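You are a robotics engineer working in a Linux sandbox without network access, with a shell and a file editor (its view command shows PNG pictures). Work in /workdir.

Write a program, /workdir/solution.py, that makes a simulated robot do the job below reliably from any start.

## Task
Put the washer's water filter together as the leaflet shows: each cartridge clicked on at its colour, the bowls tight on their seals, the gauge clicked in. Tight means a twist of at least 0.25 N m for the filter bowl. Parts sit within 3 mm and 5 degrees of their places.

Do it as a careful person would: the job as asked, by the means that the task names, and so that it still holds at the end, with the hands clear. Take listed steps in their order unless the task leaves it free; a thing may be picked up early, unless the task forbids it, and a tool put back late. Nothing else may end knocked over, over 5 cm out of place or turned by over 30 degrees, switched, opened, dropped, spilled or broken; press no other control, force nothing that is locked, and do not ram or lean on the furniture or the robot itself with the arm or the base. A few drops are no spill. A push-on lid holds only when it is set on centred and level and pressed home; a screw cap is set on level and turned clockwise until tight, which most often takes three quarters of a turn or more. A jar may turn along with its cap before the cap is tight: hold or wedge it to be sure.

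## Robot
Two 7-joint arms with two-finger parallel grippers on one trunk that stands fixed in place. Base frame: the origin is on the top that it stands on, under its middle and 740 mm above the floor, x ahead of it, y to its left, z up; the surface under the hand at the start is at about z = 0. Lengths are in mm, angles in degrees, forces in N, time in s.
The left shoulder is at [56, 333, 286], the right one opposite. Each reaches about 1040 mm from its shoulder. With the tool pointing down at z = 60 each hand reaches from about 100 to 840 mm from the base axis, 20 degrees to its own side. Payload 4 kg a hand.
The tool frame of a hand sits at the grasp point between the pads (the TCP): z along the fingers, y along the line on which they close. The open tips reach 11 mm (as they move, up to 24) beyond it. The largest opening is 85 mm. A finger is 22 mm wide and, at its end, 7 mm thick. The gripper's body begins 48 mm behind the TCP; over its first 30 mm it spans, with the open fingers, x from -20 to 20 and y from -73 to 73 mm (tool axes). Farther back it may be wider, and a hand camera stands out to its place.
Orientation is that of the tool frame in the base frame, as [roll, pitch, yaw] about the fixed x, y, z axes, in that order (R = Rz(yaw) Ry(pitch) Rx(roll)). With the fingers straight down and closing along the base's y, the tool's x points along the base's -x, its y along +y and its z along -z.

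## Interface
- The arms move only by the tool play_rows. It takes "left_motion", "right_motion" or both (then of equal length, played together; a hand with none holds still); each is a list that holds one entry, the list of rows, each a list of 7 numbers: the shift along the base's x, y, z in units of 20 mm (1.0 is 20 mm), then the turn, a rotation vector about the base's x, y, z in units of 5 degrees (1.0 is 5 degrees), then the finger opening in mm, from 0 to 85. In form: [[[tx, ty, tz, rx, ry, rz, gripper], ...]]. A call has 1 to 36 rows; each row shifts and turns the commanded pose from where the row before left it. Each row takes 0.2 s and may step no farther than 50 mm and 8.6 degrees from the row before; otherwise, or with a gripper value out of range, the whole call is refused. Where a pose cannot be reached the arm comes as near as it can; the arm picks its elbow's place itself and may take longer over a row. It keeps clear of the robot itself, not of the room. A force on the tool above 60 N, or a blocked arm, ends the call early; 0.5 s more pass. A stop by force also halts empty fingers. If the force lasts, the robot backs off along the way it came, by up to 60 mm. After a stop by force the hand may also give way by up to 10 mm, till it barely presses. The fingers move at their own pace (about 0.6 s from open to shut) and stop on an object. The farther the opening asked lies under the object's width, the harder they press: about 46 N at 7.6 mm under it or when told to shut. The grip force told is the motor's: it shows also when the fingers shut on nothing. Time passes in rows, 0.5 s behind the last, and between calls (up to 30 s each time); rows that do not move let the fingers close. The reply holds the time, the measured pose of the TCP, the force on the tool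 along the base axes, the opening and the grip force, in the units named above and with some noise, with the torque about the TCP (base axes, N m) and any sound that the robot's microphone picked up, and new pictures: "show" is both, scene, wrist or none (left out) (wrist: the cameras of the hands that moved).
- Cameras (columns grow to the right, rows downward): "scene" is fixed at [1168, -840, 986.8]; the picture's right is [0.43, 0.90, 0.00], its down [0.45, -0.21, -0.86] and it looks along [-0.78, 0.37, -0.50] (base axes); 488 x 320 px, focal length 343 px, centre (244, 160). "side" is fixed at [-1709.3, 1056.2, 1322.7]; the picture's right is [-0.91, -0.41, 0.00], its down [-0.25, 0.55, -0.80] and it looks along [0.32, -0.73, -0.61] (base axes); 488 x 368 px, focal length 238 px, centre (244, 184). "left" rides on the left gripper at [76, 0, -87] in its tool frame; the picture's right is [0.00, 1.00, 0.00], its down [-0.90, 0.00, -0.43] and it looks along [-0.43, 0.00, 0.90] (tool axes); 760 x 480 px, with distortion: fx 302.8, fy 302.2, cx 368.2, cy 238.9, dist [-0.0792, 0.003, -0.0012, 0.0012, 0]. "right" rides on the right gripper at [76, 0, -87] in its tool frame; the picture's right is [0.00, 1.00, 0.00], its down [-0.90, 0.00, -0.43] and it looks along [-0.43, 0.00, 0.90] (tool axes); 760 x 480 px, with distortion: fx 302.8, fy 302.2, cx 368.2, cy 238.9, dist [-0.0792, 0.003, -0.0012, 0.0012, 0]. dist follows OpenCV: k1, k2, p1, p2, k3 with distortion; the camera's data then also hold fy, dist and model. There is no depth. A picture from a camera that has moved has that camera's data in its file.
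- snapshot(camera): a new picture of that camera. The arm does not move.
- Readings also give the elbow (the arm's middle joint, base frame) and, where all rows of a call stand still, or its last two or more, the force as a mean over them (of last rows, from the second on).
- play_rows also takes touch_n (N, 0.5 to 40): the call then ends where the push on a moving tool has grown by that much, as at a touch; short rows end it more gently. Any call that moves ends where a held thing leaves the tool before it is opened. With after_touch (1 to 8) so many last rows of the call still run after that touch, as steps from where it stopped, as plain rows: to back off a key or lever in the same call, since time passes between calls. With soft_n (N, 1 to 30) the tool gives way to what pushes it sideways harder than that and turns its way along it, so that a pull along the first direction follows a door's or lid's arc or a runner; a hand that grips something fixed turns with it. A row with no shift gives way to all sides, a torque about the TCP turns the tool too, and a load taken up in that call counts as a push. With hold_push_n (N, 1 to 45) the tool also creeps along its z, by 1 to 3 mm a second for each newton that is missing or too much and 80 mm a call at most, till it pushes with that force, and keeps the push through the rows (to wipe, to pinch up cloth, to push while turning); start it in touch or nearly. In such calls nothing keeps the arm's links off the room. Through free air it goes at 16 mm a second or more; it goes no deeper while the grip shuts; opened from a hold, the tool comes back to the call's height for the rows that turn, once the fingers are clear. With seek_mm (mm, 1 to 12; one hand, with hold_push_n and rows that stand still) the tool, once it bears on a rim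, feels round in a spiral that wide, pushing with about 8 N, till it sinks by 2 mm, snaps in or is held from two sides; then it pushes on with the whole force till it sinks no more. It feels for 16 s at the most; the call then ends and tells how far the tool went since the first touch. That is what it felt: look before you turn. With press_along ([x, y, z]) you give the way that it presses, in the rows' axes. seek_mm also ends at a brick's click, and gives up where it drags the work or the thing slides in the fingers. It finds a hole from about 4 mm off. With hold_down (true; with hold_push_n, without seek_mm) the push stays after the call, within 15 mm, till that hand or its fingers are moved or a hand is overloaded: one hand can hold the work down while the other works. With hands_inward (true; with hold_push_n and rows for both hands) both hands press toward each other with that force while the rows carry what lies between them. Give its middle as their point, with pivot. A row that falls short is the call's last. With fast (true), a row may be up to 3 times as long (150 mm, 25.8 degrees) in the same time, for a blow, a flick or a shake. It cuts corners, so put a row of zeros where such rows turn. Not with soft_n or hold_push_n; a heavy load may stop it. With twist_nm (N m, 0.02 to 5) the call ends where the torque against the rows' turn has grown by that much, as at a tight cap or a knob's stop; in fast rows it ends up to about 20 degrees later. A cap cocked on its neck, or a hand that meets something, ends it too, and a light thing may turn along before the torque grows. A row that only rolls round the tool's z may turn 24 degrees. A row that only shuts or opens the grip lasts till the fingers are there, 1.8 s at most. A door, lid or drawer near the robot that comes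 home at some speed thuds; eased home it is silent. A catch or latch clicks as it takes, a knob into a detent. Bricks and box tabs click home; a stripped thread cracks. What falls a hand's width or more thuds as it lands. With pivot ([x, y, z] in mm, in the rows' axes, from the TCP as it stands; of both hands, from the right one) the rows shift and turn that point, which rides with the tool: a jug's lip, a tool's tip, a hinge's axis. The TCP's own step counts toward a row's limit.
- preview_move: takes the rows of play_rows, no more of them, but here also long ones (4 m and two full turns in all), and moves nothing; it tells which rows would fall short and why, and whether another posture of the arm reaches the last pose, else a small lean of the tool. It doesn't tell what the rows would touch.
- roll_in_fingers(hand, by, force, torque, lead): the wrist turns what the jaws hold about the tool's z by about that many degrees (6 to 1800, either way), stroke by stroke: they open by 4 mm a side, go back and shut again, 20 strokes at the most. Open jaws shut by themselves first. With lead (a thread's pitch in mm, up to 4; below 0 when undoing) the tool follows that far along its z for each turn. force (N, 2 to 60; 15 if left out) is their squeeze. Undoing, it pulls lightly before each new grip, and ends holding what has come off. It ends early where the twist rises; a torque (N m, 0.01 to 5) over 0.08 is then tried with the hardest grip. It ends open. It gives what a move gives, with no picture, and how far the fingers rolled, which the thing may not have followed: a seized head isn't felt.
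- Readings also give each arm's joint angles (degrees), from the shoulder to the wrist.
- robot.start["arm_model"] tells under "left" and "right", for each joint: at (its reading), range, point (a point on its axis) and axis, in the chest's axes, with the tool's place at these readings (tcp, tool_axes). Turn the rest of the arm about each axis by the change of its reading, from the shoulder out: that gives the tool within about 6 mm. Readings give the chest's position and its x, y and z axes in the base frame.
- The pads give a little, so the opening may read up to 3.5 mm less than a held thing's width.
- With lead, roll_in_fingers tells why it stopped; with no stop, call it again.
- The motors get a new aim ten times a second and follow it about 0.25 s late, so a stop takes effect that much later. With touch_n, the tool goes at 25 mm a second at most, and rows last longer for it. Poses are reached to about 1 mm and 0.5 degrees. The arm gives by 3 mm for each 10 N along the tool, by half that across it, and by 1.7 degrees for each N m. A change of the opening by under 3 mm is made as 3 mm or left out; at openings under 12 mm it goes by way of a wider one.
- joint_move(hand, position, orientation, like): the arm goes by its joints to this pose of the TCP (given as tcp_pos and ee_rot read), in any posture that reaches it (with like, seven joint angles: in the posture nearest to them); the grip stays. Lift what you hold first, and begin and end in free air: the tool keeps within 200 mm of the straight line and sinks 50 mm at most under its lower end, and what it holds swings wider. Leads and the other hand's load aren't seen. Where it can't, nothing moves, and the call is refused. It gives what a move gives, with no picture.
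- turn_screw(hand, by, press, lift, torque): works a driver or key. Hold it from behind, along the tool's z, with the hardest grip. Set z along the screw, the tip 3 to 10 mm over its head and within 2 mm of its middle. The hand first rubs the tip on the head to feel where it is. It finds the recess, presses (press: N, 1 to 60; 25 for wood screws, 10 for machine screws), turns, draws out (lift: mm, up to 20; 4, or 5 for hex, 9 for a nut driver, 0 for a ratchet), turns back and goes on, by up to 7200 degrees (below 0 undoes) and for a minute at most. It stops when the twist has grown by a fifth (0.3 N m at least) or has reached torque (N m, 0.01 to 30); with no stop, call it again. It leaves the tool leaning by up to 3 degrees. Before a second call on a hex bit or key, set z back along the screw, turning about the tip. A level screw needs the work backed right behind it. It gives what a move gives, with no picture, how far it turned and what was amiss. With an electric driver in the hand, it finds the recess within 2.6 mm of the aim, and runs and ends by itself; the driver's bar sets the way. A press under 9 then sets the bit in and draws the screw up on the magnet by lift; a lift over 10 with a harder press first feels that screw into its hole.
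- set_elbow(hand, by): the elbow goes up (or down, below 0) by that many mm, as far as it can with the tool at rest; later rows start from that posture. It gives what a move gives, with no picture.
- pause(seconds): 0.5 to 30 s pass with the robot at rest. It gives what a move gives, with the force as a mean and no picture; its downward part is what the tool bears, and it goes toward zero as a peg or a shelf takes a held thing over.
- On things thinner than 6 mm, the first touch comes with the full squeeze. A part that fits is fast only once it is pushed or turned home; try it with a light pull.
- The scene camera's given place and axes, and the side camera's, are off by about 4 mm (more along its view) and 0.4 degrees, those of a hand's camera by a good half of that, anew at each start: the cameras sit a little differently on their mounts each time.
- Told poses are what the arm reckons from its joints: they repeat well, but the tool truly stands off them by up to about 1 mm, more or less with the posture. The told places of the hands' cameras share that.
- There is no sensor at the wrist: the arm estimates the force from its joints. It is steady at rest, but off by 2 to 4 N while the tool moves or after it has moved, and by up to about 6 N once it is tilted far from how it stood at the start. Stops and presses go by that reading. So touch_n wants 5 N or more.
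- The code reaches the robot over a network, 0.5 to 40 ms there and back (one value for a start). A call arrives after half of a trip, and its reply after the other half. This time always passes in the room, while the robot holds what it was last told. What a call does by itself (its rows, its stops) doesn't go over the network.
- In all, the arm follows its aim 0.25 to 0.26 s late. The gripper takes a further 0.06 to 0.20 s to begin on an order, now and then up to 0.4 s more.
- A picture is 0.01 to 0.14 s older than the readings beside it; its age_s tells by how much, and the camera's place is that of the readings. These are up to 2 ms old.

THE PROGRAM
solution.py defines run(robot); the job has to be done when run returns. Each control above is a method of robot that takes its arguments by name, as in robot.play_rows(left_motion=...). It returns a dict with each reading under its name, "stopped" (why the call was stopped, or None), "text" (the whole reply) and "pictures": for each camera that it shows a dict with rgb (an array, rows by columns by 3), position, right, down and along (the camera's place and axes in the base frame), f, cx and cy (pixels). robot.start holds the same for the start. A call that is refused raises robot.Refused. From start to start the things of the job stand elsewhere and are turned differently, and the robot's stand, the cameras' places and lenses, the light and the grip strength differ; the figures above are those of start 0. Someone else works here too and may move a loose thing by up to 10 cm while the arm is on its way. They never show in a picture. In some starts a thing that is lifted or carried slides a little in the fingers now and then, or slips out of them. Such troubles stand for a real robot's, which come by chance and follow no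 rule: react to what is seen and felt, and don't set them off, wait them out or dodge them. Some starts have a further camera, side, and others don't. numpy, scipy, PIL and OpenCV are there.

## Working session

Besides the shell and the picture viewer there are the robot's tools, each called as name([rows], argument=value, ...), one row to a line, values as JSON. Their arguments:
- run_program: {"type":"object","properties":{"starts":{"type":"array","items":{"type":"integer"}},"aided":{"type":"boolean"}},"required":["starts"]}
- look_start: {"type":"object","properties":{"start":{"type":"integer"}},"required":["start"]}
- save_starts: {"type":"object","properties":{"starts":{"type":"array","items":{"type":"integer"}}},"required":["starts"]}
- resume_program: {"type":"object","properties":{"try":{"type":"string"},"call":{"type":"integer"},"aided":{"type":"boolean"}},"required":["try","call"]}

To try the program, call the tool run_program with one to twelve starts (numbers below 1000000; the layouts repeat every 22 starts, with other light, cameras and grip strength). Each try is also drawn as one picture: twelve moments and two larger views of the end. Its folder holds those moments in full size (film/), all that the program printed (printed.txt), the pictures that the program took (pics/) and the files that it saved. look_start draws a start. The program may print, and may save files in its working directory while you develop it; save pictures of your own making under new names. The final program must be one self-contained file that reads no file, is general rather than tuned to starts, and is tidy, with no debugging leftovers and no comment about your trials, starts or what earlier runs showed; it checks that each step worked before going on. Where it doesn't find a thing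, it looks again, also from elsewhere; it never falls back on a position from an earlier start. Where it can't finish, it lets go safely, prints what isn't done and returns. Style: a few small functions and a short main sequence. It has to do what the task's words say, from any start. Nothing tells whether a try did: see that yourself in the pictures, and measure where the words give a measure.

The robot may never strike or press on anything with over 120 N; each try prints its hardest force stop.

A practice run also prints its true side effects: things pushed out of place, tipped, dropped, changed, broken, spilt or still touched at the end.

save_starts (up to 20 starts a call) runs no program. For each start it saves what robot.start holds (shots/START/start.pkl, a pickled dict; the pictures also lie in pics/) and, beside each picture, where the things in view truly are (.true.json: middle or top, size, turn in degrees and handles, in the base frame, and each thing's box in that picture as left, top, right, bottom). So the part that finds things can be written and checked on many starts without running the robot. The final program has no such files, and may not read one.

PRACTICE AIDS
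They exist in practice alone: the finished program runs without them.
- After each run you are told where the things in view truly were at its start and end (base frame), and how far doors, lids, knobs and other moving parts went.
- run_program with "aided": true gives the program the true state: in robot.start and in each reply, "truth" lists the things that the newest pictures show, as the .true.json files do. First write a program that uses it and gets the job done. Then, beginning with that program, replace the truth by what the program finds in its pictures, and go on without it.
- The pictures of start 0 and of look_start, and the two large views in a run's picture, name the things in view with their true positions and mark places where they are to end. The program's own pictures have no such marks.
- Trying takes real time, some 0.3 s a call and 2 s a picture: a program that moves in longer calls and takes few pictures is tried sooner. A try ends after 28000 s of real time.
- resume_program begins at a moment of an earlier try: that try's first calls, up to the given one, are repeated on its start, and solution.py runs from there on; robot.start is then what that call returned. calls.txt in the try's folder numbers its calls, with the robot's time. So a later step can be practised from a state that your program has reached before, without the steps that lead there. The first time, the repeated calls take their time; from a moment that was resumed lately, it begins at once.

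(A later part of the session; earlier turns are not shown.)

run_program(starts=[23,28,32,47,31], aided=true)

```text
start 23: the program ran to its end; ended at 1061 s after 509 calls; force stops 0; side effects: none; picture: runs/024_start23/film.png
truly, at the start (base frame, mm): filter head middle [205.0, -132.0, 30.0], turned 12.0 degrees; seal ring middle [233.0, 200.0, 19.0], turned -88.0 degrees; seal ring middle [236.0, 128.0, 19.0], turned -88.0 degrees; seal ring middle [238.0, 56.0, 19.0], turned -88.0 degrees; sediment cartridge middle [304.0, 127.0, 24.0], turned 107.0 degrees; filter bowl middle [427.0, -353.0, 27.0], turned 10.0 degrees; carbon cartridge middle [391.0, 214.0, 16.0], turned -80.0 degrees; filter bowl middle [405.0, -488.0, 32.0], turned 34.0 degrees; resin cartridge middle [328.0, 64.0, 47.0], turned -88.0 degrees; filter bowl middle [189.0, -472.0, 32.0], turned 122.0 degrees; pressure gauge middle [196.0, -355.0, 17.0], turned -173.0 degrees; filter leaflet middle [559.0, -134.0, 133.0], turned -92.0 degrees; seal board middle [281.0, 130.0, 9.0], turned -88.0 degrees; bowl board middle [298.0, -458.0, 11.0], turned -91.0 degrees; blue shorts middle [539.0, -499.0, 33.0], its own corners (two of the hem, then the upper outer ends) [[493.0, -489.0, 1.0], [502.0, -619.0, 1.0], [607.0, -618.0, 6.0], [632.0, -469.0, 2.0]], the middle of its top edge [559.0, -575.0, 1.0], 18% lying open
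truly, at the end (base frame, mm): filter head middle [206.0, -131.0, 30.0], turned 13.0 degrees; seal ring middle [283.0, -82.0, 38.0], turned -44.0 degrees; seal ring middle [199.0, -102.0, 38.0], turned -57.0 degrees; seal ring middle [116.0, -122.0, 38.0], turned -133.0 degrees; sediment cartridge middle [116.0, -121.0, 75.0], turned 91.0 degrees; filter bowl middle [199.0, -102.0, 85.0], turned 173.0 degrees; carbon cartridge middle [199.0, -102.0, 75.0], turned 31.0 degrees; filter bowl middle [282.0, -83.0, 85.0], turned -140.0 degrees; resin cartridge middle [282.0, -83.0, 75.0], turned -57.0 degrees; filter bowl middle [116.0, -121.0, 85.0], turned 42.0 degrees; pressure gauge middle [175.0, -184.0, 30.0], turned 68.0 degrees; bowl board middle [301.0, -456.0, 11.0], turned -90.0 degrees; seal board middle [280.0, 130.0, 9.0], turned -88.0 degrees; cartridge board middle [80.0, -515.0, -186.0], turned -90.0 degrees; scrap tray middle [260.0, -515.0, -172.0], turned -90.0 degrees; iron middle [140.0, 670.0, 215.0], turned 70.0 degrees
truly, parts that move: iron heat dial turns from 0 (shut) to 270 (open) degrees: 0 at the start, 0 to 0 on the way, 0 at the end
0.8  0.7  0. ] truetilt0 moved [-0.7  0.3 -0. ]
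  #490 rows[-1.6, 0.2, 0.0]r0o0 l t1014 p[174.9, -188.8, 85.2] F[1.7, -0.3, -0.1] Tz-0.03 w37.5/39.5  
  #491 rows[-0.1, 0.2, -13.9]r0o0 touc7 l t1016 p[174.3, -188.3, 71.4] F[-0.2, 0.7, -0.3] Tz-0.08 w37.5/39.6  
  #492 rows[0.0, 0.0, 0.0]r0o0 hold8 l t1017 p[175.0, -188.9, 64.8] F[4.7, 0.1, 3.4] Tz0.0 w37.5/39.7  
  #493 rows[0.0, 0.0, 0.0]r0o0 hold20 seek5 l t1035 p[175.9, -188.1, 56.9] F[-4.0, -4.7, 6.7] Tz-0.09 w37.5/39.3   the left tool went since the first touch: [0.8, 0.4, 0.0]
  #494 rows[0.0, 0.0, 0.0]r0o48 l t1036 p[175.6, -188.2, 57.0] F[-0.5, 0.2, 0.0] Tz-0.03 w47.1/0.0  
  #495 rows[-0.0, -0.0, 109.9]r0o48 l t1038 p[180.0, -184.3, 162.7] F[0.4, 0.9, -2.2] Tz-0.04 w47.1/0.0  
  #496 rows[-4.4, -3.9, 4.2]r0o48 l t1039 p[175.7, -188.2, 166.3] F[1.4, 0.3, -0.3] Tz0.0 w47.1/0.1  
== press_home t1039 gauge
== feel_top t1039 gauge
  #497 rows[0.0, 0.0, 0.0]r0o0 l t1040 p[175.7, -188.4, 167.5] F[0.2, 0.6, -0.5] Tz0.05 w0.0/32.4  
  #498 jm l t1042 p[173.7, -184.3, 180.3] F[0.1, 0.6, 0.3] Tz-0.22 w0.0/32.0 q[77, 36, -1, 80, 1, 64, -3] dq1 
  #499 snap left
   > measure_head head m0.91 at[ 205.6 -130.8   30. ] tilt0.0 err[-0.4  0.2  0. ] truetilt0 moved [ 0.5 -0.4 -0. ]
  #500 rows[0.4, -0.1, -70.2]r0o0 touc12 l t1046 p[173.7, -184.1, 109.1] F[0.0, 0.6, 1.8] Tz-0.13 w0.0/31.7  
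  #501 rows[0.4, -0.3, 1.0]r0o0 l t1046 p[174.5, -184.7, 110.5] F[0.5, 0.0, 0.6] Tz-0.01 w0.0/31.9  
  #502 rows[-0.4, 0.3, -46.4]r0o0 touc7 l t1049 p[174.2, -184.1, 71.3] F[0.3, 0.5, 1.4] Tz0.0 w0.0/29.9   the force on the tool changed by as much as was asked; the 
  #503 rows[0.0, 0.0, 0.0]r0o0 hold45 l t1051 p[174.4, -184.5, 70.0] F[-4.4, 14.4, 45.2] Tz-0.01 w0.0/30.0   heard: snap
  #504 rows[0.0, 0.0, 110.3]r0o0 l t1053 p[174.6, -183.6, 155.6] F[0.3, 1.1, -1.0] Tz-0.19 w0.0/31.9  
  #505 rows[-0.2, -0.9, 24.7]r0o0 l t1053 p[174.1, -185.0, 180.3] F[0.6, -1.4, -0.7] Tz-0.06 w0.0/32.3  
== withdraw t1053
== clear_hands t1053
  #506 jm l t1055 p[282.5, -149.4, 173.6] F[0.1, -1.4, -0.4] Tz0.01 w0.0/31.7 q[71, 38, 4, 78, 5, 67, -9] dq1 
  #507 jm l t1057 p[433.1, -36.8, 154.3] F[0.5, -0.7, 1.0] Tz-0.02 w0.0/31.8 q[61, 39, 29, 84, -20, 62, -19] dq1 
  #508 jm l t1059 p[382.9, 230.0, 140.8] F[0.0, -0.1, -1.2] Tz0.12 w0.0/32.2 q[50, 42, 57, 103, -30, 78, -21] dq2 
  #509 jm l t1061 p[494.6, 404.1, 210.7] F[-0.3, -0.6, -0.7] Tz0.04 w0.0/32.1 q[37, 47, 86, 97, -47, 82, -35] dq2 
== clear_hands t1061
The filter is assembled.
END t 1061.0

start 28: the program ran to its end; ended at 1258 s after 593 calls; force stops 0; side effects: none; picture: runs/024_start28/film.png
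truly, at the start (base frame, mm): filter head middle [194.0, -82.0, 30.0], turned 84.0 degrees; seal ring middle [240.0, 267.0, 19.0], turned -90.0 degrees; seal ring middle [240.0, 195.0, 19.0], turned -90.0 degrees; seal ring middle [240.0, 123.0, 19.0], turned -90.0 degrees; sediment cartridge middle [432.0, 148.0, 16.0], turned 144.0 degrees; filter bowl middle [434.0, -315.0, 27.0], turned -31.0 degrees; carbon cartridge middle [360.0, 284.0, 24.0], turned -88.0 degrees; filter bowl middle [329.0, -376.0, 35.0], turned 134.0 degrees; resin cartridge middle [348.0, 94.0, 24.0], turned 54.0 degrees; filter bowl middle [248.0, -381.0, 35.0], turned -6.0 degrees; pressure gauge middle [253.0, -279.0, 25.0], turned -81.0 degrees; filter leaflet middle [574.0, -19.0, 133.0], turned -87.0 degrees; seal board middle [285.0, 195.0, 9.0], turned -90.0 degrees; bowl board middle [286.0, -359.0, 11.0], turned -87.0 degrees
truly, at the end (base frame, mm): filter head middle [192.0, -80.0, 30.0], turned 84.0 degrees; seal ring middle [162.0, -76.0, 38.0], turned 28.0 degrees; seal ring middle [154.0, -161.0, 38.0], turned 14.0 degrees; seal ring middle [171.0, 7.0, 38.0], turned 69.0 degrees; sediment cartridge middle [153.0, -161.0, 75.0], turned -173.0 degrees; filter bowl middle [172.0, 8.0, 85.0], turned -124.0 degrees; carbon cartridge middle [162.0, -77.0, 75.0], turned 48.0 degrees; filter bowl middle [153.0, -161.0, 85.0], turned -36.0 degrees; resin cartridge middle [172.0, 8.0, 75.0], turned 11.0 degrees; filter bowl middle [162.0, -77.0, 85.0], turned 14.0 degrees; pressure gauge middle [232.0, -127.0, 30.0], turned -123.0 degrees; bowl board middle [286.0, -359.0, 11.0], turned -87.0 degrees; seal board middle [285.0, 195.0, 9.0], turned -90.0 degrees; blue shorts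 middle [538.0, -449.0, 33.0], its own corners (two of the hem, then the upper outer ends) [[493.0, -439.0, 1.0], [502.0, -569.0, 1.0], [607.0, -567.0, 6.0], [632.0, -419.0, 2.0]], the middle of its top edge [559.0, -525.0, 1.0], 18% lying open; filter leaflet middle [574.0, -19.0, 133.0], turned -87.0 degrees
truly, parts that move: iron heat dial turns from 0 (shut) to 270 (open) degrees: 0 at the start, 0 to 0 on the way, 0 at the end
.7, -127.2, 167.1] F[-1.9, -2.1, -0.5] Tz-0.13 w37.6/43.9  
  #575 rows[0.2, 0.2, -80.4]r0o0 touc7 l t1234 p[238.0, -126.9, 87.4] F[-0.6, -0.7, -0.3] Tz0.14 w37.6/43.5  
  #576 snap left
   > held gauge m0.84 at[ 232.2 -127.    60.2] tilt0.4 err[-0.8  1.  -0.8] truetilt0 in tool [ 1.6  0.  27.7] [-0.26, -0.0, -0.97]
   > measure_head head m0.98 at[191.1 -80.2  30. ] tilt0.0 err[-0.9 -0.2  0. ] truetilt0 moved [-0.5 -0.4  0. ]
  #577 rows[-0.6, -0.5, 0.0]r0o0 l t1235 p[237.2, -127.7, 87.3] F[-1.3, -0.5, -0.6] Tz0.01 w37.6/43.2  
  #578 rows[0.2, 0.3, -15.6]r0o0 touc7 l t1236 p[237.1, -126.6, 71.8] F[-2.1, -1.8, -0.4] Tz-0.01 w37.6/43.7  
  #579 rows[0.0, 0.0, 0.0]r0o0 hold8 l t1237 p[237.5, -127.2, 62.1] F[-1.3, -1.5, -0.7] Tz0.09 w37.6/43.9  
  #580 rows[0.0, 0.0, 0.0]r0o48 l t1238 p[237.5, -127.2, 62.1] F[-1.1, -1.5, -0.2] Tz0.1 w48.0/0.1  
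  #581 rows[0.0, -0.0, 105.3]r0o48 l t1240 p[237.6, -127.2, 167.6] F[-2.9, -1.3, -2.0] Tz-0.03 w48.0/0.0  
== press_home t1240 gauge
== feel_top t1240 gauge
  #582 rows[0.0, 0.0, 0.0]r0o0 l t1241 p[237.6, -127.4, 167.5] F[-2.8, -1.2, -1.7] Tz-0.03 w0.0/35.3  
  #583 jm l t1242 p[231.7, -127.5, 180.6] F[-2.0, -2.2, 0.1] Tz-0.06 w0.0/35.3 q[90, 33, 33, 90, -19, 62, -53] dq2 
  #584 snap left
   > measure_head head m0.96 at[191.5 -79.7  30. ] tilt0.0 err[-0.5  0.3  0. ] truetilt0 moved [0.4 0.4 0. ]
  #585 rows[0.5, 0.7, -70.5]r0o0 touc12 l t1246 p[232.2, -126.4, 108.8] F[-2.7, -1.2, 1.0] Tz0.19 w0.0/35.1  
  #586 rows[-0.0, -0.4, 1.3]r0o0 l t1246 p[232.3, -127.6, 110.8] F[-1.4, -1.0, -0.6] Tz0.09 w0.0/35.6  
  #587 rows[-0.1, 0.8, -0.7]r0o0 l t1247 p[232.6, -126.6, 110.5] F[-0.4, -0.8, -0.1] Tz-0.03 w0.0/34.9  
  #588 rows[-0.4, -0.2, -46.4]r0o0 touc7 l t1250 p[232.4, -127.1, 71.0] F[-0.5, -2.5, 0.9] Tz0.0 w0.0/35.4   the force on the tool changed by as much as was asked; the 
  #589 rows[0.0, 0.0, 0.0]r0o0 hold45 l t1252 p[232.4, -126.8, 69.5] F[-4.4, 10.7, 44.7] Tz0.03 w0.0/34.4   heard: snap
  #590 rows[0.0, 0.0, 111.1]r0o0 l t1254 p[232.1, -126.3, 158.9] F[-1.9, -2.0, -2.0] Tz0.01 w0.0/35.4  
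  #591 rows[0.3, -0.5, 21.7]r0o0 l t1254 p[232.1, -127.2, 179.8] F[-1.4, -1.0, -1.4] Tz0.02 w0.0/35.0  
== withdraw t1254
== clear_hands t1254
  #592 jm l t1256 p[452.4, 124.8, 168.9] F[-1.5, -2.6, -0.1] Tz0.06 w0.0/35.5 q[62, 40, 57, 94, -32, 72, -44] dq2 
  #593 jm l t1258 p[494.5, 404.7, 210.5] F[-2.3, -2.0, 0.0] Tz-0.04 w0.0/35.7 q[37, 47, 86, 97, -47, 82, -35] dq2 
== clear_hands t1258
The filter is assembled.
END t 1258.2

start 32: the program ran to its end; ended at 1880 s after 791 calls; force stops 0; side effects: none; picture: runs/024_start32/film.png
truly, at the start (base frame, mm): filter head middle [222.0, -48.0, 30.0], turned -7.0 degrees; seal ring middle [270.0, 338.0, 19.0], turned -103.0 degrees; seal ring middle [253.0, 268.0, 19.0], turned -103.0 degrees; seal ring middle [237.0, 198.0, 19.0], turned -103.0 degrees; sediment cartridge middle [435.0, 231.0, 16.0], turned -178.0 degrees; filter bowl middle [437.0, -276.0, 27.0], turned -18.0 degrees; carbon cartridge middle [357.0, 313.0, 47.0], turned -103.0 degrees; filter bowl middle [321.0, -353.0, 35.0], turned -172.0 degrees; resin cartridge middle [394.0, 136.0, 16.0], turned 55.0 degrees; filter bowl middle [231.0, -383.0, 53.0], turned -85.0 degrees; pressure gauge middle [182.0, -247.0, 25.0], turned -32.0 degrees; filter leaflet middle [549.0, 56.0, 133.0], turned -88.0 degrees; seal board middle [297.0, 257.0, 9.0], turned -103.0 degrees; bowl board middle [271.0, -329.0, 11.0], turned -85.0 degrees
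truly, at the end (base frame, mm): filter head middle [214.0, -48.0, 30.0], turned -11.0 degrees; seal ring middle [303.0, -34.0, 38.0], turned 12.0 degrees; seal ring middle [220.0, -18.0, 38.0], turned -4.0 degrees; seal ring middle [136.0, -3.0, 38.0], turned -22.0 degrees; sediment cartridge middle [136.0, -3.0, 75.0], turned -118.0 degrees; filter bowl middle [303.0, -35.0, 85.0], turned 147.0 degrees; carbon cartridge middle [219.0, -19.0, 75.0], turned -57.0 degrees; filter bowl middle [219.0, -19.0, 85.0], turned -45.0 degrees; resin cartridge middle [303.0, -35.0, 75.0], turned 169.0 degrees; filter bowl middle [136.0, -3.0, 85.0], turned 154.0 degrees; pressure gauge middle [163.0, -84.0, 30.0], turned -155.0 degrees; bowl board middle [271.0, -329.0, 11.0], turned -85.0 degrees; blue shorts middle [539.0, -399.0, 33.0], its own corners (two of the hem, then the upper outer ends) [[493.0, -389.0, 1.0], [502.0, -519.0, 1.0], [607.0, -517.0, 6.0], [632.0, -369.0, 2.0]], the middle of its top edge [559.0, -475.0, 1.0], 18% lying open; seal board middle [297.0, 257.0, 9.0], turned -103.0 degrees
truly, parts that move: iron heat dial turns from 0 (shut) to 270 (open) degrees: 0 at the start, 0 to 0 on the way, 0 at the end
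] Tz0.23 w37.4/37.0  
  #773 rows[0.1, -0.1, -81.0]r0o0 touc7 l t1835 p[167.5, -94.9, 85.8] F[0.8, 2.1, -0.5] Tz0.0 w37.4/37.0  
  #774 snap left
   > held gauge m0.84 at[168.8 -90.3  58.7] tilt0.1 err[-0.2  0.7 -0.3] truetilt0 in tool [ 2.5  0.  27.4] [-0.26, -0.0, -0.97]
   > measure_head head m0.96 at[216.3 -50.9  30. ] tilt0.0 err[-0.7  2.1  0. ] truetilt0 moved [-1.   0.5  0. ]
  #775 rows[-1.2, 0.7, 0.0]r0o0 l t1836 p[166.1, -94.3, 85.6] F[2.2, 0.1, -0.9] Tz0.07 w37.4/36.7  
  #776 rows[0.2, 0.1, -14.0]r0o0 touc7 l t1837 p[166.6, -94.8, 71.7] F[1.0, 3.4, 0.4] Tz-0.09 w37.4/36.7  
  #777 rows[0.0, 0.0, 0.0]r0o0 hold8 l t1838 p[167.3, -94.8, 65.0] F[1.1, -0.4, 1.5] Tz0.0 w37.4/37.0  
  #778 rows[0.0, 0.0, 0.0]r0o0 hold20 seek5 l t1856 p[162.3, -88.7, 56.8] F[2.2, 3.0, 8.7] Tz0.12 w37.4/37.0   the left tool went since the first touch: [-4.7, 6.4, -0.1]
  #779 rows[0.0, 0.0, 0.0]r0o48 l t1858 p[161.9, -88.4, 56.8] F[2.3, 2.4, -0.3] Tz0.14 w48.3/0.0  
  #780 rows[-0.0, 0.0, 110.9]r0o48 l t1859 p[162.1, -88.3, 165.6] F[2.9, 2.6, -1.1] Tz0.13 w48.3/0.1  
== press_home t1859 gauge
== feel_top t1859 gauge
  #781 rows[0.0, 0.0, 0.0]r0o0 l t1861 p[162.4, -88.3, 164.4] F[2.4, 2.9, -1.5] Tz0.06 w0.0/29.6  
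  #782 jm l t1863 p[167.5, -89.2, 180.2] F[1.3, 1.2, -2.7] Tz0.03 w0.0/29.7 q[32, 51, -80, 99, 52, 77, -18] dq2 
  #783 snap left
   > measure_head head m0.86 at[213.8 -47.6  30. ] tilt0.0 err[-0.2  0.4  0. ] truetilt0 moved [-1.6  3.2  0. ]
  #784 rows[-3.7, 4.5, -70.1]r0o0 touc12 l t1866 p[164.1, -84.7, 109.9] F[0.9, 0.3, -0.9] Tz-0.06 w0.0/29.6  
  #785 rows[-0.3, 0.0, -45.8]r0o0 touc7 l t1869 p[164.2, -85.5, 71.4] F[2.5, 1.2, 0.1] Tz-0.01 w0.0/29.9   the force on the tool changed by as much as was asked; the 
  #786 rows[0.0, 0.0, 0.0]r0o0 hold45 l t1871 p[164.7, -85.6, 69.8] F[3.8, 12.4, 44.3] Tz0.14 w0.0/26.9   heard: snap
  #787 rows[0.0, 0.0, 110.4]r0o0 l t1872 p[163.8, -84.7, 160.4] F[1.8, 3.7, -0.8] Tz-0.03 w0.0/29.8  
  #788 rows[0.9, -0.9, 19.8]r0o0 l t1873 p[165.0, -86.1, 180.2] F[2.4, 3.7, -1.5] Tz-0.15 w0.0/29.6  
== withdraw t1873
== clear_hands t1873
  #789 jm l t1875 p[395.1, 40.0, 196.7] F[3.2, 2.3, -1.1] Tz-0.04 w0.0/29.6 q[-1, 48, -78, 95, 48, 77, -14] dq3 
  #790 jm l t1878 p[513.1, 282.5, 213.4] F[0.6, 2.4, -1.3] Tz0.03 w0.0/29.9 q[-35, 47, -77, 91, 47, 80, -12] dq3 
  #791 jm l t1880 p[467.6, 557.1, 230.0] F[1.3, 0.6, -0.5] Tz-0.12 w0.0/29.4 q[-69, 49, -79, 87, 48, 84, -12] dq3 
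== clear_hands t1880
The filter is assembled.
END t 1880.0

start 47: the program ran to its end; ended at 2331 s after 868 calls; force stops 0; side effects: wf bowl1 on the floor; picture: runs/024_start47/film.png
truly, at the start (base frame, mm): filter head middle [269.0, -25.0, 30.0], turned -13.0 degrees; seal ring middle [257.0, 332.0, 19.0], turned -86.0 degrees; seal ring middle [262.0, 260.0, 19.0], turned -86.0 degrees; seal ring middle [268.0, 188.0, 19.0], turned -86.0 degrees; sediment cartridge middle [352.0, 267.0, 47.0], turned -86.0 degrees; filter bowl middle [368.0, -272.0, 53.0], turned -105.0 degrees; carbon cartridge middle [375.0, 330.0, 24.0], turned 49.0 degrees; filter bowl middle [343.0, -397.0, 35.0], turned -176.0 degrees; resin cartridge middle [373.0, 136.0, 21.0], turned -158.0 degrees; filter bowl middle [255.0, -344.0, 53.0], turned -105.0 degrees; pressure gauge middle [196.0, -313.0, 17.0], turned 78.0 degrees; filter leaflet middle [554.0, 33.0, 133.0], turned -93.0 degrees; seal board middle [307.0, 264.0, 9.0], turned -86.0 degrees; bowl board middle [311.0, -308.0, 11.0], turned -105.0 degrees; blue shorts middle [539.0, -399.0, 33.0], its own corners (two of the hem, then the upper outer ends) [[493.0, -389.0, 1.0], [502.0, -519.0, 1.0], [607.0, -517.0, 6.0], [632.0, -369.0, 2.0]], the middle of its top edge [559.0, -475.0, 1.0], 18% lying open
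truly, at the end (base frame, mm): filter head middle [269.0, -24.0, 30.0], turned -13.0 degrees; seal ring middle [359.0, -14.0, 38.0], turned -61.0 degrees; seal ring middle [277.0, 5.0, 38.0], turned -47.0 degrees; seal ring middle [193.0, 24.0, 38.0], turned 77.0 degrees; sediment cartridge middle [193.0, 25.0, 75.0], turned -56.0 degrees; filter bowl middle [193.0, 25.0, 85.0], turned -125.0 degrees; carbon cartridge middle [276.0, 6.0, 75.0], turned 72.0 degrees; filter bowl middle [420.0, -1478.0, -713.0], turned -126.0 degrees; resin cartridge middle [359.0, -14.0, 75.0], turned 80.0 degrees; filter bowl middle [276.0, 6.0, 85.0], turned 176.0 degrees; pressure gauge middle [196.0, -313.0, 17.0], turned 78.0 degrees; blue shorts middle [539.0, -399.0, 33.0], its own corners (two of the hem, then the upper outer ends) [[493.0, -389.0, 1.0], [502.0, -519.0, 1.0], [607.0, -517.0, 6.0], [632.0, -369.0, 2.0]], the middle of its top edge [559.0, -475.0, 1.0], 18% lying open; bowl board middle [312.0, -308.0, 11.0], turned -105.0 degrees; seal board middle [304.0, 263.0, 9.0], turned -86.0 degrees; iron heat dial middle [145.0, 784.0, 218.0], turned to 0.0 degrees (shut 0.0, open 270.0); iron middle [140.0, 770.0, 215.0], turned 70.0 degrees
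truly, parts that move: iron heat dial turns from 0 (shut) to 270 (open) degrees: 0 at the start, 0 to 0 on the way, 0 at the end
2/0.1 q[59, 40, 113, 110, -36, 88, -102] dq0 
  #841 snap left
  #842 jm l t2226 p[382.8, 297.7, 249.0] F[0.7, 2.6, 0.7] Tz-0.24 w85.2/0.1 q[78, 35, 111, 118, -39, 74, -7] dq1 
  #843 jm l t2235 p[299.1, 176.9, 249.9] F[0.4, 0.5, 0.3] Tz-0.07 w85.2/0.2 q[113, 24, 107, 119, -24, 70, 157] dq3 
  #844 snap left
  #845 jm l t2238 p[215.1, 16.2, 249.7] F[0.6, -0.3, 0.8] Tz-0.05 w85.2/0.0 q[112, 14, 59, 109, -13, 65, 118] dq6 
  #846 snap left
  #847 jm l t2246 p[337.5, 84.9, 249.9] F[0.3, -0.2, 0.0] Tz0.03 w85.2/0.1 q[99, 29, 84, 106, -30, 74, -25] dq0 
  #848 snap left
  #849 jm l t2250 p[364.0, 203.2, 250.1] F[-0.9, -0.5, 1.8] Tz-0.05 w85.2/0.1 q[87, 40, 105, 112, -38, 82, 31] dq2 
  #850 snap left
  #851 jm l t2252 p[367.3, 389.4, 249.6] F[1.4, -1.4, 0.4] Tz-0.12 w85.2/0.1 q[56, 39, 108, 115, -37, 82, 46] dq2 
  #852 snap left
  #853 jm l t2260 p[413.0, 491.9, 209.8] F[-0.1, 0.2, 0.4] Tz0.04 w85.2/0.0 q[27, 58, 106, 107, -55, 94, -94] dq2 
  #854 jm r t2266 p[279.7, -514.7, 249.9] F[0.6, 1.1, 1.0] Tz-0.23 w85.2/0.1 q[-148, -17, -88, 115, -18, 66, -114] dq3 
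  #855 snap right
  #856 jm r t2268 p[332.9, -420.0, 265.3] F[2.0, 0.1, 0.6] Tz-0.04 w85.2/0.1 q[-123, -18, -85, 113, -18, 70, -128] dq2 
  #857 jm r t2270 p[347.4, -313.9, 279.7] F[2.2, 0.9, -1.7] Tz-0.21 w85.2/0.1 q[-99, -15, -83, 111, -16, 72, -144] dq3 
  #858 snap right
  #859 jm r t2278 p[312.2, -230.3, 281.1] F[0.9, -1.0, -0.3] Tz-0.2 w85.2/0.1 q[-68, -13, -74, 113, -13, 70, -8] dq2 
  #860 jm r t2285 p[258.4, -167.9, 280.2] F[1.6, 3.0, -1.0] Tz-0.02 w85.2/0.1 q[-37, -11, -63, 115, -10, 70, 130] dq3 
  #861 snap right
  #862 jm r t2295 p[326.4, -95.8, 279.5] F[2.2, -0.3, -1.6] Tz-0.09 w85.2/0.1 q[-9, 18, -64, 101, 17, 72, -40] dq0 
  #863 snap right
  #864 jm r t2297 p[378.0, -258.4, 279.9] F[-0.1, 1.5, -1.3] Tz-0.12 w85.2/0.0 q[-47, 15, -72, 106, 15, 70, -15] dq3 
  #865 snap right
  #866 jm r t2299 p[365.8, -439.8, 280.1] F[1.3, 0.0, 0.1] Tz-0.18 w85.2/0.1 q[-80, 15, -73, 106, 15, 70, -21] dq3 
  #867 snap right
== survey 31s [-632.  564.] [ 0.1 -1.  -0. ] 
   > head m0.90 at[269.7 -22.3  30. ] tilt0.0 err[0.7 1.7 0. ] truetilt0 
   > leaflet m0.94 at[553.7  32.8 133. ] tilt0.0 
   > gauge m0.82 at[ 196.6 -312.    15.1] tilt0.0 err[ 0.6  1.  -1.9] truetilt0
Setback: the bowl was not found
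== withdraw t2299
== clear_hands t2299
== clear_hands t2299
  #868 jm r t2331 p[388.5, -391.3, 293.0] F[1.5, 0.6, -0.8] Tz-0.17 w85.2/0.0 q[-66, 14, -68, 102, 14, 73, -5] dq3 
Not done: bowl, gauge
END t 2330.9

start 31: the program ran to its end; ended at 1426 s after 623 calls; force stops 0; side effects: none; picture: runs/024_start31/film.png
truly, at the start (base frame, mm): filter head middle [210.0, -131.0, 30.0], turned -17.0 degrees; seal ring middle [240.0, 217.0, 19.0], turned -90.0 degrees; seal ring middle [240.0, 145.0, 19.0], turned -90.0 degrees; seal ring middle [240.0, 73.0, 19.0], turned -90.0 degrees; sediment cartridge middle [395.0, 113.0, 21.0], turned 58.0 degrees; filter bowl middle [307.0, -357.0, 35.0], turned 10.0 degrees; carbon cartridge middle [394.0, 236.0, 16.0], turned 91.0 degrees; filter bowl middle [372.0, -515.0, 35.0], turned 36.0 degrees; resin cartridge middle [311.0, 49.0, 24.0], turned 79.0 degrees; filter bowl middle [216.0, -511.0, 33.0], turned -150.0 degrees; pressure gauge middle [216.0, -358.0, 17.0], turned 80.0 degrees; filter leaflet middle [582.0, -163.0, 133.0], turned -89.0 degrees; seal board middle [285.0, 145.0, 9.0], turned -90.0 degrees; blue shorts middle [539.0, -499.0, 33.0], its own corners (two of the hem, then the upper outer ends) [[493.0, -489.0, 1.0], [502.0, -619.0, 1.0], [607.0, -617.0, 6.0], [632.0, -469.0, 2.0]], the middle of its top edge [559.0, -575.0, 1.0], 18% lying open; bowl board middle [323.0, -435.0, 11.0], turned -90.0 degrees
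truly, at the end (base frame, mm): filter head middle [210.0, -132.0, 30.0], turned -18.0 degrees; seal ring middle [299.0, -129.0, 38.0], turned -48.0 degrees; seal ring middle [139.0, -77.0, 38.0], turned 0.0 degrees; seal ring middle [219.0, -103.0, 38.0], turned -109.0 degrees; sediment cartridge middle [138.0, -77.0, 75.0], turned -70.0 degrees; filter bowl middle [300.0, -129.0, 85.0], turned -53.0 degrees; carbon cartridge middle [219.0, -103.0, 75.0], turned 50.0 degrees; filter bowl middle [219.0, -103.0, 85.0], turned 23.0 degrees; resin cartridge middle [300.0, -129.0, 76.0], turned -60.0 degrees; filter bowl middle [138.0, -77.0, 85.0], turned 42.0 degrees; pressure gauge middle [155.0, -161.0, 30.0], turned -71.0 degrees; bowl board middle [323.0, -435.0, 11.0], turned -90.0 degrees; seal board middle [285.0, 145.0, 9.0], turned -90.0 degrees; cartridge board middle [80.0, -515.0, -186.0], turned -90.0 degrees; iron middle [140.0, 670.0, 215.0], turned 70.0 degrees
truly, parts that move: iron heat dial turns from 0 (shut) to 270 (open) degrees: 0 at the start, 0 to 0 on the way, 0 at the end
.7 -131.4   30. ] tilt0.0 err[-0.3  0.6 -0. ] truetilt0 moved [-1.4 -0.5  0. ]
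  #605 rows[-0.3, -1.1, 0.0]r0o0 l t1396 p[155.5, -166.8, 168.4] F[0.4, 0.6, -1.2] Tz-0.05 w37.9/36.3  
  #606 rows[-0.1, -0.2, -81.3]r0o0 touc7 l t1400 p[155.8, -166.7, 86.4] F[0.8, 1.3, 0.5] Tz0.16 w37.9/36.3  
  #607 snap left
   > held gauge m0.90 at[ 155.8 -161.6   58.8] tilt0.0 err[-0.2  0.4 -1.2] truetilt0 in tool [ 2.1 -0.  28. ] [-0.26, -0.0, -0.97]
   > measure_head head m0.96 at[ 209.5 -130.6   30. ] tilt0.0 err[-0.5  1.4 -0. ] truetilt0 moved [ 0.   0.7 -0. ]
  #608 rows[-0.8, 0.8, 0.0]r0o0 l t1401 p[154.6, -165.6, 86.7] F[0.6, 1.7, 0.0] Tz0.16 w37.9/37.0  
  #609 rows[0.4, -0.3, -14.6]r0o0 touc7 l t1402 p[154.9, -166.3, 72.0] F[1.0, 1.6, 0.5] Tz0.16 w37.9/36.5  
  #610 rows[0.0, 0.0, 0.0]r0o0 hold8 l t1403 p[155.4, -166.3, 63.0] F[0.9, 1.1, 1.3] Tz0.14 w37.9/37.1  
  #611 rows[0.0, 0.0, 0.0]r0o48 l t1404 p[155.4, -166.1, 63.3] F[0.5, 0.7, 1.4] Tz0.13 w48.5/0.1  
  #612 rows[-0.0, 0.0, 105.4]r0o48 l t1406 p[155.6, -166.0, 169.6] F[0.3, 1.2, -0.4] Tz0.0 w48.5/0.1  
== press_home t1406 gauge
== feel_top t1406 gauge
  #613 rows[0.0, 0.0, 0.0]r0o0 l t1407 p[155.6, -166.1, 169.4] F[0.3, 1.3, -0.2] Tz0.0 w0.0/25.6  
  #614 jm l t1409 p[155.2, -161.0, 180.0] F[0.8, -0.2, -0.1] Tz-0.1 w0.0/25.9 q[80, 32, 1, 87, 0, 61, 26] dq0 
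  #615 snap left
   > measure_head head m0.88 at[ 209.3 -131.2   30. ] tilt0.0 err[-0.7  0.8 -0. ] truetilt0 moved [-0.4 -0.5  0. ]
  #616 rows[-0.2, -0.6, -69.9]r0o0 touc12 l t1413 p[154.3, -161.3, 109.9] F[0.7, 0.6, 0.2] Tz0.18 w0.0/26.0  
  #617 rows[0.7, -0.3, -45.8]r0o0 touc7 l t1415 p[155.3, -161.3, 71.5] F[-0.1, 1.4, 1.6] Tz0.08 w0.0/25.7   the force on the tool changed by as much as was asked; the 
  #618 rows[0.0, 0.0, 0.0]r0o0 hold45 l t1417 p[155.3, -160.8, 70.4] F[-1.8, 16.7, 45.1] Tz0.11 w0.0/26.7   heard: snap
  #619 rows[0.0, 0.0, 109.6]r0o0 l t1419 p[155.4, -161.2, 157.4] F[1.3, 0.9, -1.8] Tz-0.19 w0.0/26.1  
  #620 rows[-0.1, 0.4, 22.6]r0o0 l t1420 p[155.3, -160.9, 179.5] F[1.5, 0.2, 0.5] Tz-0.06 w0.0/24.8  
== withdraw t1420
== clear_hands t1420
  #621 jm l t1422 p[421.0, -109.1, 192.4] F[-0.7, -0.8, -0.6] Tz0.03 w0.0/25.4 q[63, 34, 15, 82, -3, 55, 20] dq1 
  #622 jm l t1424 p[504.4, 197.9, 159.8] F[0.6, 0.7, 0.5] Tz0.02 w0.0/25.3 q[49, 40, 49, 90, -24, 68, 37] dq3 
  #623 jm l t1426 p[493.9, 404.2, 210.8] F[1.1, 0.5, -1.6] Tz0.07 w0.0/26.1 q[37, 46, 85, 98, -46, 81, 55] dq3 
== clear_hands t1426
The filter is assembled.
END t 1425.9
```

```bash
cd /workdir; python3 tmp/sum.py 024 | head -150
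```

```text
## 024_start23

  t116 ring l c7 o16 t0 
  t187 ring l c12 o16 t0 
  t219 ring r c4 o16 t0 
  t270 resin r c2 o46 t0 seek[-0.3,-0.9,-8.3] snap 
  t331 carbon r c11 o46 t60 seekS[2.1,0.9,-15.8] 
  t397 sediment r c14 o46 t35 seekS[-0.5,1.4,-15.1] 
  t479 bowl r c10 o68 t54 tw0.26 tw0.72 
  t656 bowl l c8 o68 t38 (m0.12) (m0.21) tw0.51 
  t797 bowl r c6 o68 t23 (m0.00) seek?[0.4,0.8,0.0] tw0.77 
  t970 gauge l c6 o52 t15 seek?[0.8,0.4,0.0] snap 
  The filter is assembled. 
  END t 1061.0
## 024_start28

  t88 ring l c12 o16 t0 thud 
  Setback: the ring slipped out of the fingers 
  t249 ring l c12 o16 t8 
  t322 ring r c5 o16 t0 
  t381 ring l c33 o16 t9 look_at_ends 
  t414 carbon l c5 o46 t25 seek[1.5,0.2,-11.3] snap 
  t487 resin r c9 o46 t35 seek?[2.9,-0.1,-8.2] snap 
  t573 sediment r c23 o46 t10 seek[2.1,-0.7,-8.8] snap 
  t640 bowl l c8 o68 t47 tw0.22 tw0.38 tw0.47 
  t817 bowl r c12 o68 t45 seek?[-0.1,0.5,0.0] tw0.33 tw0.32 tw0.49 
  t1016 bowl r c12 o68 t25 (m0.04) HEAD+4@set_on seek?[-1.0,2.0,-1.9] tw0.25 tw0.49 
  t1202 gauge l c5 o52 t15 snap 
  The filter is assembled. 
  END t 1258.2
## 024_start31

  t118 ring r c4 o16 t0 
  t213 ring l c6 o16 t0 
  t244 ring r c5 o16 t0 look_at_ends 
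  t297 resin r c7 o46 t35 seek[2.2,0.0,-9.0] snap 
  t373 sediment l c6 o46 t17 thud 
  Setback: the sediment slipped out of the fingers 
  t523 carbon l c10 o46 t35 
  Setback: the carbon slipped out of the fingers look_at_ends 
  t712 sediment l c4 o46 t10 (m0.00) (m0.53) seekS[0.2,0.4,-14.9] 
  t772 carbon l c13 o46 t10 (m0.00) seek[-1.1,2.4,-15.2] snap 
  t838 bowl l c10 o68 t45 seek?[-1.6,-0.2,0.0] tw0.40 
  t1007 bowl l c14 o68 t45 seek?[0.0,-0.8,-0.1] tw0.53 
  t1183 bowl r c12 o68 t45 seek?[-3.0,5.9,-6.1] tw0.48 
  t1356 gauge l c5 o52 t15 snap 
  The filter is assembled. 
  END t 1425.9
## 024_start32

  t102 ring r c4 o16 t0 
  t179 ring r c4 o16 t0 
  t218 ring r c6 o16 t0 
  t256 carbon r c4 o46 t15 thud 
  Setback: the carbon slipped out of the fingers 
  t413 carbon r c12 o46 t25 thud 
  Setback: the carbon slipped out of the fingers 
  t582 resin r c13 o46 t10 
  Setback: the resin slipped out of the fingers 
  t758 resin l c3 o46 t0 seekS[0.1,-1.0,-14.9] 
  t839 carbon l c12 o46 t10 (m0.00) seek[0.9,1.5,-12.7] snap 
  t906 sediment r c20 o85 t45 put_down 
  t959 sediment l c10 o46 t45 seekS[4.9,-2.7,-24.1] 
  t1038 bowl l c7 o68 t15 (m0.50) seek?[-4.3,0.3,-0.1] HEAD+4@screw_tight tw0.60 
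  t1231 bowl r c13 o68 t60 
  Setback: the bowl slipped out of the fingers 
  t1402 bowl r c22 o68 t60 seek[0.1,0.4,0.1] tw0.20 tw0.63 
  t1608 bowl r c8 o68 t10 (m0.00) seek?[0.5,-3.7,-0.1] tw0.38 tw0.53 
  t1795 gauge l c7 o52 t15 seek?[-4.7,6.4,-0.1] HEAD+4@feel_top snap 
  The filter is assembled. 
  END t 1880.0
## 024_start47

  t105 ring r c4 o16 t0 thud 
  Setback: the ring slipped out of the fingers 
  t295 ring r c5 o16 t0 
  t373 ring r c3 o16 t0 
  t403 ring r c4 o16 t0 look_at_ends 
  t448 sediment r c3 o46 t0 seekS[-0.2,1.1,-18.1] 
  t502 resin r c9 o46 t28 seekS[-1.1,0.7,-14.8] 
  t566 carbon l c17 o46 t10 (m0.00) seek[1.1,1.3,-9.5] snap 
  t631 bowl r c4 o68 t15 tw0.44 
  t809 bowl l c6 o68 t15 thud, thud seek[-1.3,0.8,-3.3] tw0.39 
  t974 bowl r c9 o68 t31 
  Setback: the bowl is not where it was 
  Setback: the bowl was not found 
  Setback: the bowl was not found 
  Setback: the bowl was not found 
  Setback: the bowl was not found 
  Setback: the bowl was not found 
  Setback: the bowl was not found 
  Setback: the bowl was not found 
  Setback: the bowl was not found 
  Setback: the bowl was not found 
  Setback: the bowl was not found 
  Not done: bowl, gauge 
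  END t 2330.9
```

```bash
cd /workdir && grep -A24 "== pick_up t809" runs/024_start47/printed.txt | cut -c1-220; grep -A6 "== pick_up t974" runs/024_start47/printed.txt | cut -c1-220; grep -m2 -A14 "== survey" runs/024_start47/printed.txt | grep -E "survey|bowl" | cut -c1-170
```

```text
== pick_up t809 bowl left cost6 open68 tilt15 place[ 255.4 -343.7   75.1]
  #393 jm r t816 p[386.4, -154.8, 252.3] F[3.2, 2.1, 1.1] Tz-0.19 w0.0/38.9 q[-25, 43, -92, 102, 43, 82, 55] dq2 
  #394 jm r t819 p[413.7, -411.2, 240.6] F[0.5, 1.8, -1.3] Tz-0.14 w0.0/38.7 q[-67, 43, -92, 105, 43, 80, 30] dq2 
  #395 jm r t821 p[270.1, -617.2, 228.9] F[1.6, 1.0, 0.1] Tz-0.25 w0.0/38.5 q[-108, 45, -93, 107, 45, 80, 4] dq2 
  #396 rows[0.0, 0.0, 0.0]r0o68 l t823 p[467.6, 555.5, 229.5] F[-0.1, -1.0, -0.9] Tz-0.05 w68.3/0.0  
  #397 jm l t825 p[541.9, 275.5, 258.5] F[1.5, 1.1, -0.4] Tz0.07 w68.3/0.1 q[-30, 46, -76, 80, 45, 86, -9] dq4 
  #398 jm l t828 p[431.9, -5.1, 286.9] F[1.7, 0.9, 0.0] Tz-0.12 w68.3/0.1 q[8, 47, -77, 73, 46, 93, -8] dq3 
  #399 jm l t830 p[255.0, -343.7, 184.3] F[-0.6, 0.9, 0.5] Tz0.1 w68.3/0.0 q[51, 63, -65, 53, 56, 74, -8] dq3 
  #400 snap left
   > pick_up bowl m0.61 at[ 255.5 -343.5   53.1] tilt0.0 err[0.5 0.5 0.1] truetilt0 moved [ 0.1  0.2 -0. ]
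  #401 rows[0.5, 0.2, -49.2]r0o68 touc12 l t833 p[255.8, -343.0, 135.1] F[0.7, 0.5, -0.4] Tz0.05 w68.3/0.1  
  #402 snap left
   > pick_up bowl m0.70 at[ 255.3 -343.8   53.1] tilt0.0 err[0.3 0.2 0.1] truetilt0 moved [-0.2 -0.3 -0. ]
  #403 rows[-0.5, -0.8, -10.0]r1o68 touc12 l t834 p[255.4, -344.3, 125.7] F[0.6, 0.0, 0.0] Tz0.09 w68.3/0.1  
  #404 rows[-0.1, 0.5, -50.6]r0o68 touc7 l t836 p[255.8, -344.3, 75.3] F[0.0, 0.7, -0.1] Tz0.03 w68.3/0.0  
  #405 rows[0.0, 0.0, 0.0]r0o0 l t838 p[255.1, -344.5, 77.3] F[0.2, 1.3, 3.4] Tz-0.11 w53.2/47.2  
  #406 rows[0.0, 0.0, 107.0]r0o0 l t840 p[255.1, -344.4, 182.5] F[0.0, 0.9, -1.5] Tz0.02 w53.2/47.2   heard: thud, thud
  #407 snap left
   > held bowl m0.70 at[ 255.2 -343.7  158.3] tilt0.3 err[0.2 1.3 0.3] truetilt0 in tool [-7.  -0.  23.2] [0.26, -0.0, -0.97]
== set_on t840 bowl
  #408 jm l t842 p[286.4, -196.4, 215.7] F[-0.3, 0.2, -1.0] Tz-0.01 w53.2/47.1 q[28, 61, -84, 74, 55, 80, 27] dq0 
  #409 jm l t845 p[303.4, -39.9, 259.4] F[-0.8, -0.2, 0.0] Tz0.07 w53.2/46.8 q[4, 58, -102, 94, 54, 86, 64] dq2 
  #410 jm l t846 p[275.1, 4.6, 226.7] F[0.3, 0.5, 0.7] Tz0.0 w53.2/47.1 q[2, 62, -100, 97, 47, 88, 62] dq1 
  #411 snap left
   > held bowl m0.70 at[275.7   4.7 202.5] tilt0.1 err[-0.3 -0.3  0.5] truetilt4 in tool [-7.  -0.  23.2] [0.26, -0.0, -0.97]
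== pick_up t974 bowl right cost9 open68 tilt31 place[ 321.1 -409.7   46.2]
  #469 rows[0.0, 0.0, 0.0]r0o68 r t978 p[277.2, 6.3, 263.9] F[2.2, 0.3, -0.2] Tz0.06 w68.0/0.1  
  #470 jm r t982 p[381.2, -239.3, 186.6] F[1.2, 1.1, -1.0] Tz-0.21 w68.3/0.0 q[-10, 24, -19, 105, -6, 67, 11] dq1 
  #471 jm r t986 p[335.6, -462.7, 141.6] F[1.6, 0.7, 1.9] Tz0.01 w68.3/0.1 q[-44, 29, 5, 113, -26, 64, 80] dq1 
  #472 snap right
   > pick_up bowl m0.09 at[ 347.8 -397.1   34.3] tilt90.0 err[  71.8 -403.1  -50.7] truetilt0 moved [ 5.1 -0.6 -0. ]
Setback: the bowl is not where it was
== survey 98s [-632.  564.] [ 0.1 -1.  -0. ] 
   > bowl m0.77 at[ 342.8 -396.6   34.3] tilt90.0 err[-0.2  0.4 -0.7] truetilt90 
   > bowl m0.75 at[ 368.6 -271.4   53.5] tilt0.0 err[0.6 0.6 0.5] truetilt0 
   > bowl m0.75 at[ 255.5 -343.7   53.2] tilt0.0 err[0.5 0.3 0.2] truetilt0 
== survey 40s [-632.  564.] [ 0.1 -1.  -0. ] 
   > bowl m0.77 at[ 342.7 -396.5   34.3] tilt90.0 err[-0.3  0.5 -0.7] truetilt90 
   > bowl m0.80 at[ 368.6 -271.2   53.7] tilt0.0 err[0.6 0.8 0.7] truetilt0 
   > bowl m0.77 at[ 255.4 -343.7   53.1] tilt0.0 err[0.4 0.3 0.1] truetilt0 
```

```bash
cd /workdir && for r in 28 31 32 47; do echo "#### $r"; grep -B7 "slipped out" runs/024_start$r/printed.txt | grep -vE "snap|pick_up (ring|carbon|sed|res|bowl)" | cut -c1-210; done | head -90
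```

```text
#### 28
  #43 rows[0.0, 0.0, 107.9]r0o0 l t135 p[256.6, 104.9, 150.3] F[-0.8, -2.5, -1.5] Tz-0.08 w5.6/42.0  
   > held ring m1.00 at[240.7 121.9 128. ] tilt0.6 err[ 0.7 -0.1  1. ] truetilt0 in tool [  0.7 -23.4  22.2] [0.01, -0.0, -1.0]
== set_on t135 ring
  #45 jm r t137 p[375.8, -529.0, 214.3] F[1.0, 0.8, -0.5] Tz0.18 w85.1/0.1 q[-53, 30, -41, 95, 24, 78, 11] dq1 
  #46 jm r t140 p[388.9, -623.1, 229.5] F[0.8, 1.0, -0.4] Tz-0.06 w85.1/0.0 q[-85, 48, -82, 92, 48, 83, -2] dq3 
  #47 jm l t143 p[240.0, 9.0, 161.9] F[-1.2, 0.1, 1.4] Tz-0.07 w0.0/35.1 q[89, 22, 35, 113, -13, 51, -28] dq14  the held thing left the tool; the commanded pose is now the heard: thud
Setback: the ring slipped out of the fingers
#### 31
  #175 rows[-0.2, 0.4, -50.4]r0o46 touc7 l t400 p[404.0, 111.1, 26.0] F[0.4, 1.3, 0.5] Tz0.17 w46.1/0.0  
  #176 rows[0.0, 0.0, 0.0]r0o0 l t402 p[404.0, 111.2, 26.0] F[0.5, 2.6, 1.9] Tz0.15 w31.9/36.8  
  #177 rows[0.0, 0.0, 110.6]r0o0 l t403 p[404.3, 111.0, 137.2] F[-0.2, 1.8, -1.4] Tz0.03 w31.9/35.9  
   > held sediment m0.98 at[394.9 113.1 132.1] tilt97.0 err[-0.1  0.1  0.1] truetilt97 in tool [7.7 0.  7.7] [-0.99, 0.0, -0.17]
== set_on t403 sediment
  #179 jm l t406 p[343.8, 50.0, 148.2] F[-0.1, 0.1, 0.9] Tz0.09 w0.0/29.1 q[-8, 62, -75, 92, 31, 76, 96] dq6  the held thing left the tool; the commanded pose is now the heard: thud
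Setback: the sediment slipped out of the fingers
--
  #230 rows[-0.6, -0.2, -50.0]r1o46 touc12 l t564 p[393.7, 265.6, 86.2] F[-0.3, 1.9, 1.1] Tz0.23 w46.3/0.2  
  #232 rows[0.3, 0.1, -9.8]r0o46 touc12 l t565 p[394.0, 266.0, 75.7] F[-1.6, 1.0, 1.3] Tz0.36 w46.3/0.0  
  #233 rows[0.0, -0.3, -49.3]r0o46 touc7 l t567 p[393.9, 265.4, 27.1] F[-0.6, 1.8, 0.2] Tz0.38 w46.3/0.0  
  #234 rows[0.0, 0.0, 0.0]r0o0 l t569 p[394.0, 265.7, 27.3] F[-1.2, 1.7, 1.3] Tz0.29 w32.4/36.8  
  #235 rows[0.0, 0.0, 109.1]r0o0 l t570 p[394.5, 266.2, 120.7] F[-0.8, 2.6, -1.5] Tz0.1 w0.0/30.0   the held thing left the tool; the commanded pose is now the
Setback: the carbon slipped out of the fingers
#### 32
  #120 rows[-0.7, 0.4, -50.5]r0o46 touc7 r t278 p[356.5, 312.1, 69.0] F[0.4, 0.6, -0.1] Tz-0.13 w45.8/0.0  
  #121 rows[0.0, 0.0, 0.0]r0o0 r t280 p[356.1, 312.3, 69.2] F[0.8, 1.3, 0.3] Tz-0.15 w32.5/37.0  
  #122 rows[0.0, 0.0, 109.4]r0o0 r t281 p[356.0, 312.5, 179.6] F[0.5, 1.7, -0.6] Tz-0.23 w32.5/36.7  
   > held carbon m1.00 at[356.1 313.  157.6] tilt0.0 err[ 0.1 -1.   0.6] truetilt0 in tool [-5.1  0.  21.4] [0.26, 0.0, -0.97]
== set_on t281 carbon
  #124 jm r t286 p[279.6, 121.2, 201.8] F[1.8, 0.1, 0.4] Tz0.07 w0.0/30.1 q[25, 49, -62, 78, 28, 75, 84] dq50  the held thing left the tool; the commanded pose is now the heard: thud
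Setback: the carbon slipped out of the fingers
--
   > held carbon m1.00 at[213.4 104.6 128. ] tilt89.9 err[-0.6 -0.4  1. ] truetilt90 in tool [20.4  0.  23.1] [-0.9, 0.0, -0.43]
== set_on t462 carbon
  #186 jm r t464 p[238.9, -39.4, 156.2] F[-0.2, 0.9, -2.2] Tz-0.13 w31.8/37.0 q[75, 23, -6, 116, 32, 56, -103] dq0 
  #187 jm r t468 p[220.4, -174.9, 188.5] F[0.9, 1.1, -1.8] Tz-0.08 w31.5/36.9 q[39, 22, 4, 113, -6, 76, -60] dq0 
  #188 jm r t469 p[185.8, -102.1, 192.2] F[2.1, 0.3, 1.8] Tz0.02 w31.5/37.4 q[26, 29, 0, 115, -29, 78, -43] dq1 
  #189 jm r t471 p[189.4, -80.8, 197.8] F[2.4, 0.6, 2.7] Tz0.23 w0.0/29.7 q[24, 30, 1, 116, -35, 78, -38] dq18  the held thing left the tool; the commanded pose is now the heard: thud
Setback: the carbon slipped out of the fingers
--
  #243 rows[-0.2, -0.5, -49.5]r0o46 touc12 r t642 p[408.2, 155.6, 89.7] F[0.1, 0.9, 1.5] Tz0.03 w46.5/0.1  
  #245 rows[-0.6, 0.6, -9.8]r1o46 touc12 r t643 p[407.3, 155.8, 80.0] F[0.1, 1.0, 0.3] Tz0.0 w46.5/0.2  
  #246 rows[0.3, 0.4, -50.1]r0o46 touc7 r t645 p[407.6, 156.5, 29.7] F[1.6, 1.8, -0.9] Tz-0.02 w46.5/0.1  
  #247 rows[0.0, 0.0, 0.0]r0o0 r t647 p[407.6, 156.5, 29.8] F[1.3, 1.6, -0.7] Tz0.01 w32.5/36.6  
  #248 rows[0.0, 0.0, 109.6]r0o0 r t648 p[407.9, 155.7, 139.5] F[-0.2, 2.4, -0.3] Tz-0.15 w0.0/19.3   the held thing left the tool; the commanded pose is now the
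Setback: the resin slipped out of the fingers
--
  #517 rows[0.1, -0.9, 0.5]r0o68 r t1246 p[324.9, -376.3, 95.4] F[0.9, -0.3, 4.1] Tz-0.06 w67.9/0.1  
  #519 rows[-0.1, 0.4, -10.9]r0o68 touc12 r t1247 p[325.0, -375.5, 83.7] F[2.1, 0.6, 3.0] Tz0.3 w67.9/0.1  
  #520 rows[-0.2, -0.4, -49.2]r0o68 touc7 r t1249 p[324.6, -376.1, 34.8] F[1.0, 1.2, 3.1] Tz0.05 w67.9/0.0  
  #521 rows[0.0, 0.0, 0.0]r0o0 r t1250 p[324.7, -376.1, 34.9] F[1.6, 2.1, 3.4] Tz0.13 w53.2/36.4  
  #522 rows[0.0, 0.0, 109.6]r0o0 r t1252 p[324.7, -375.9, 117.6] F[1.6, 1.5, 4.4] Tz-0.02 w14.7/2.7   the held thing left the tool; the commanded pose is now the
Setback: the bowl slipped out of the fingers
#### 47
  #51 rows[-0.6, 0.3, -49.5]r0o16 touc5 r t162 p[279.7, 166.3, 41.3] F[1.4, 0.7, 0.3] Tz0.13 w16.0/0.0  
  #52 rows[0.0, 0.0, 0.0]r0o0 r t163 p[279.6, 166.3, 41.3] F[1.1, 0.6, 0.4] Tz0.13 w6.0/46.7  
  #53 rows[0.0, 0.0, 109.3]r0o0 r t165 p[279.9, 165.6, 151.0] F[-0.1, 0.1, -1.4] Tz-0.19 w6.0/46.1  
   > held ring m1.00 at[269.1 185.6 129.8] tilt0.5 err[ 0.1 -0.4  0.8] truetilt0 in tool [  0.6 -22.7  21.2] [-0.0, 0.01, -1.0]
== set_on t165 ring
  #55 jm r t168 p[247.3, 111.3, 180.7] F[2.5, 0.6, -0.3] Tz-0.12 w0.0/38.4 q[43, 35, -38, 91, 22, 62, -8] dq52  the held thing left the tool; the commanded pose is now the heard: thud
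Setback: the ring slipped out of the fingers
```

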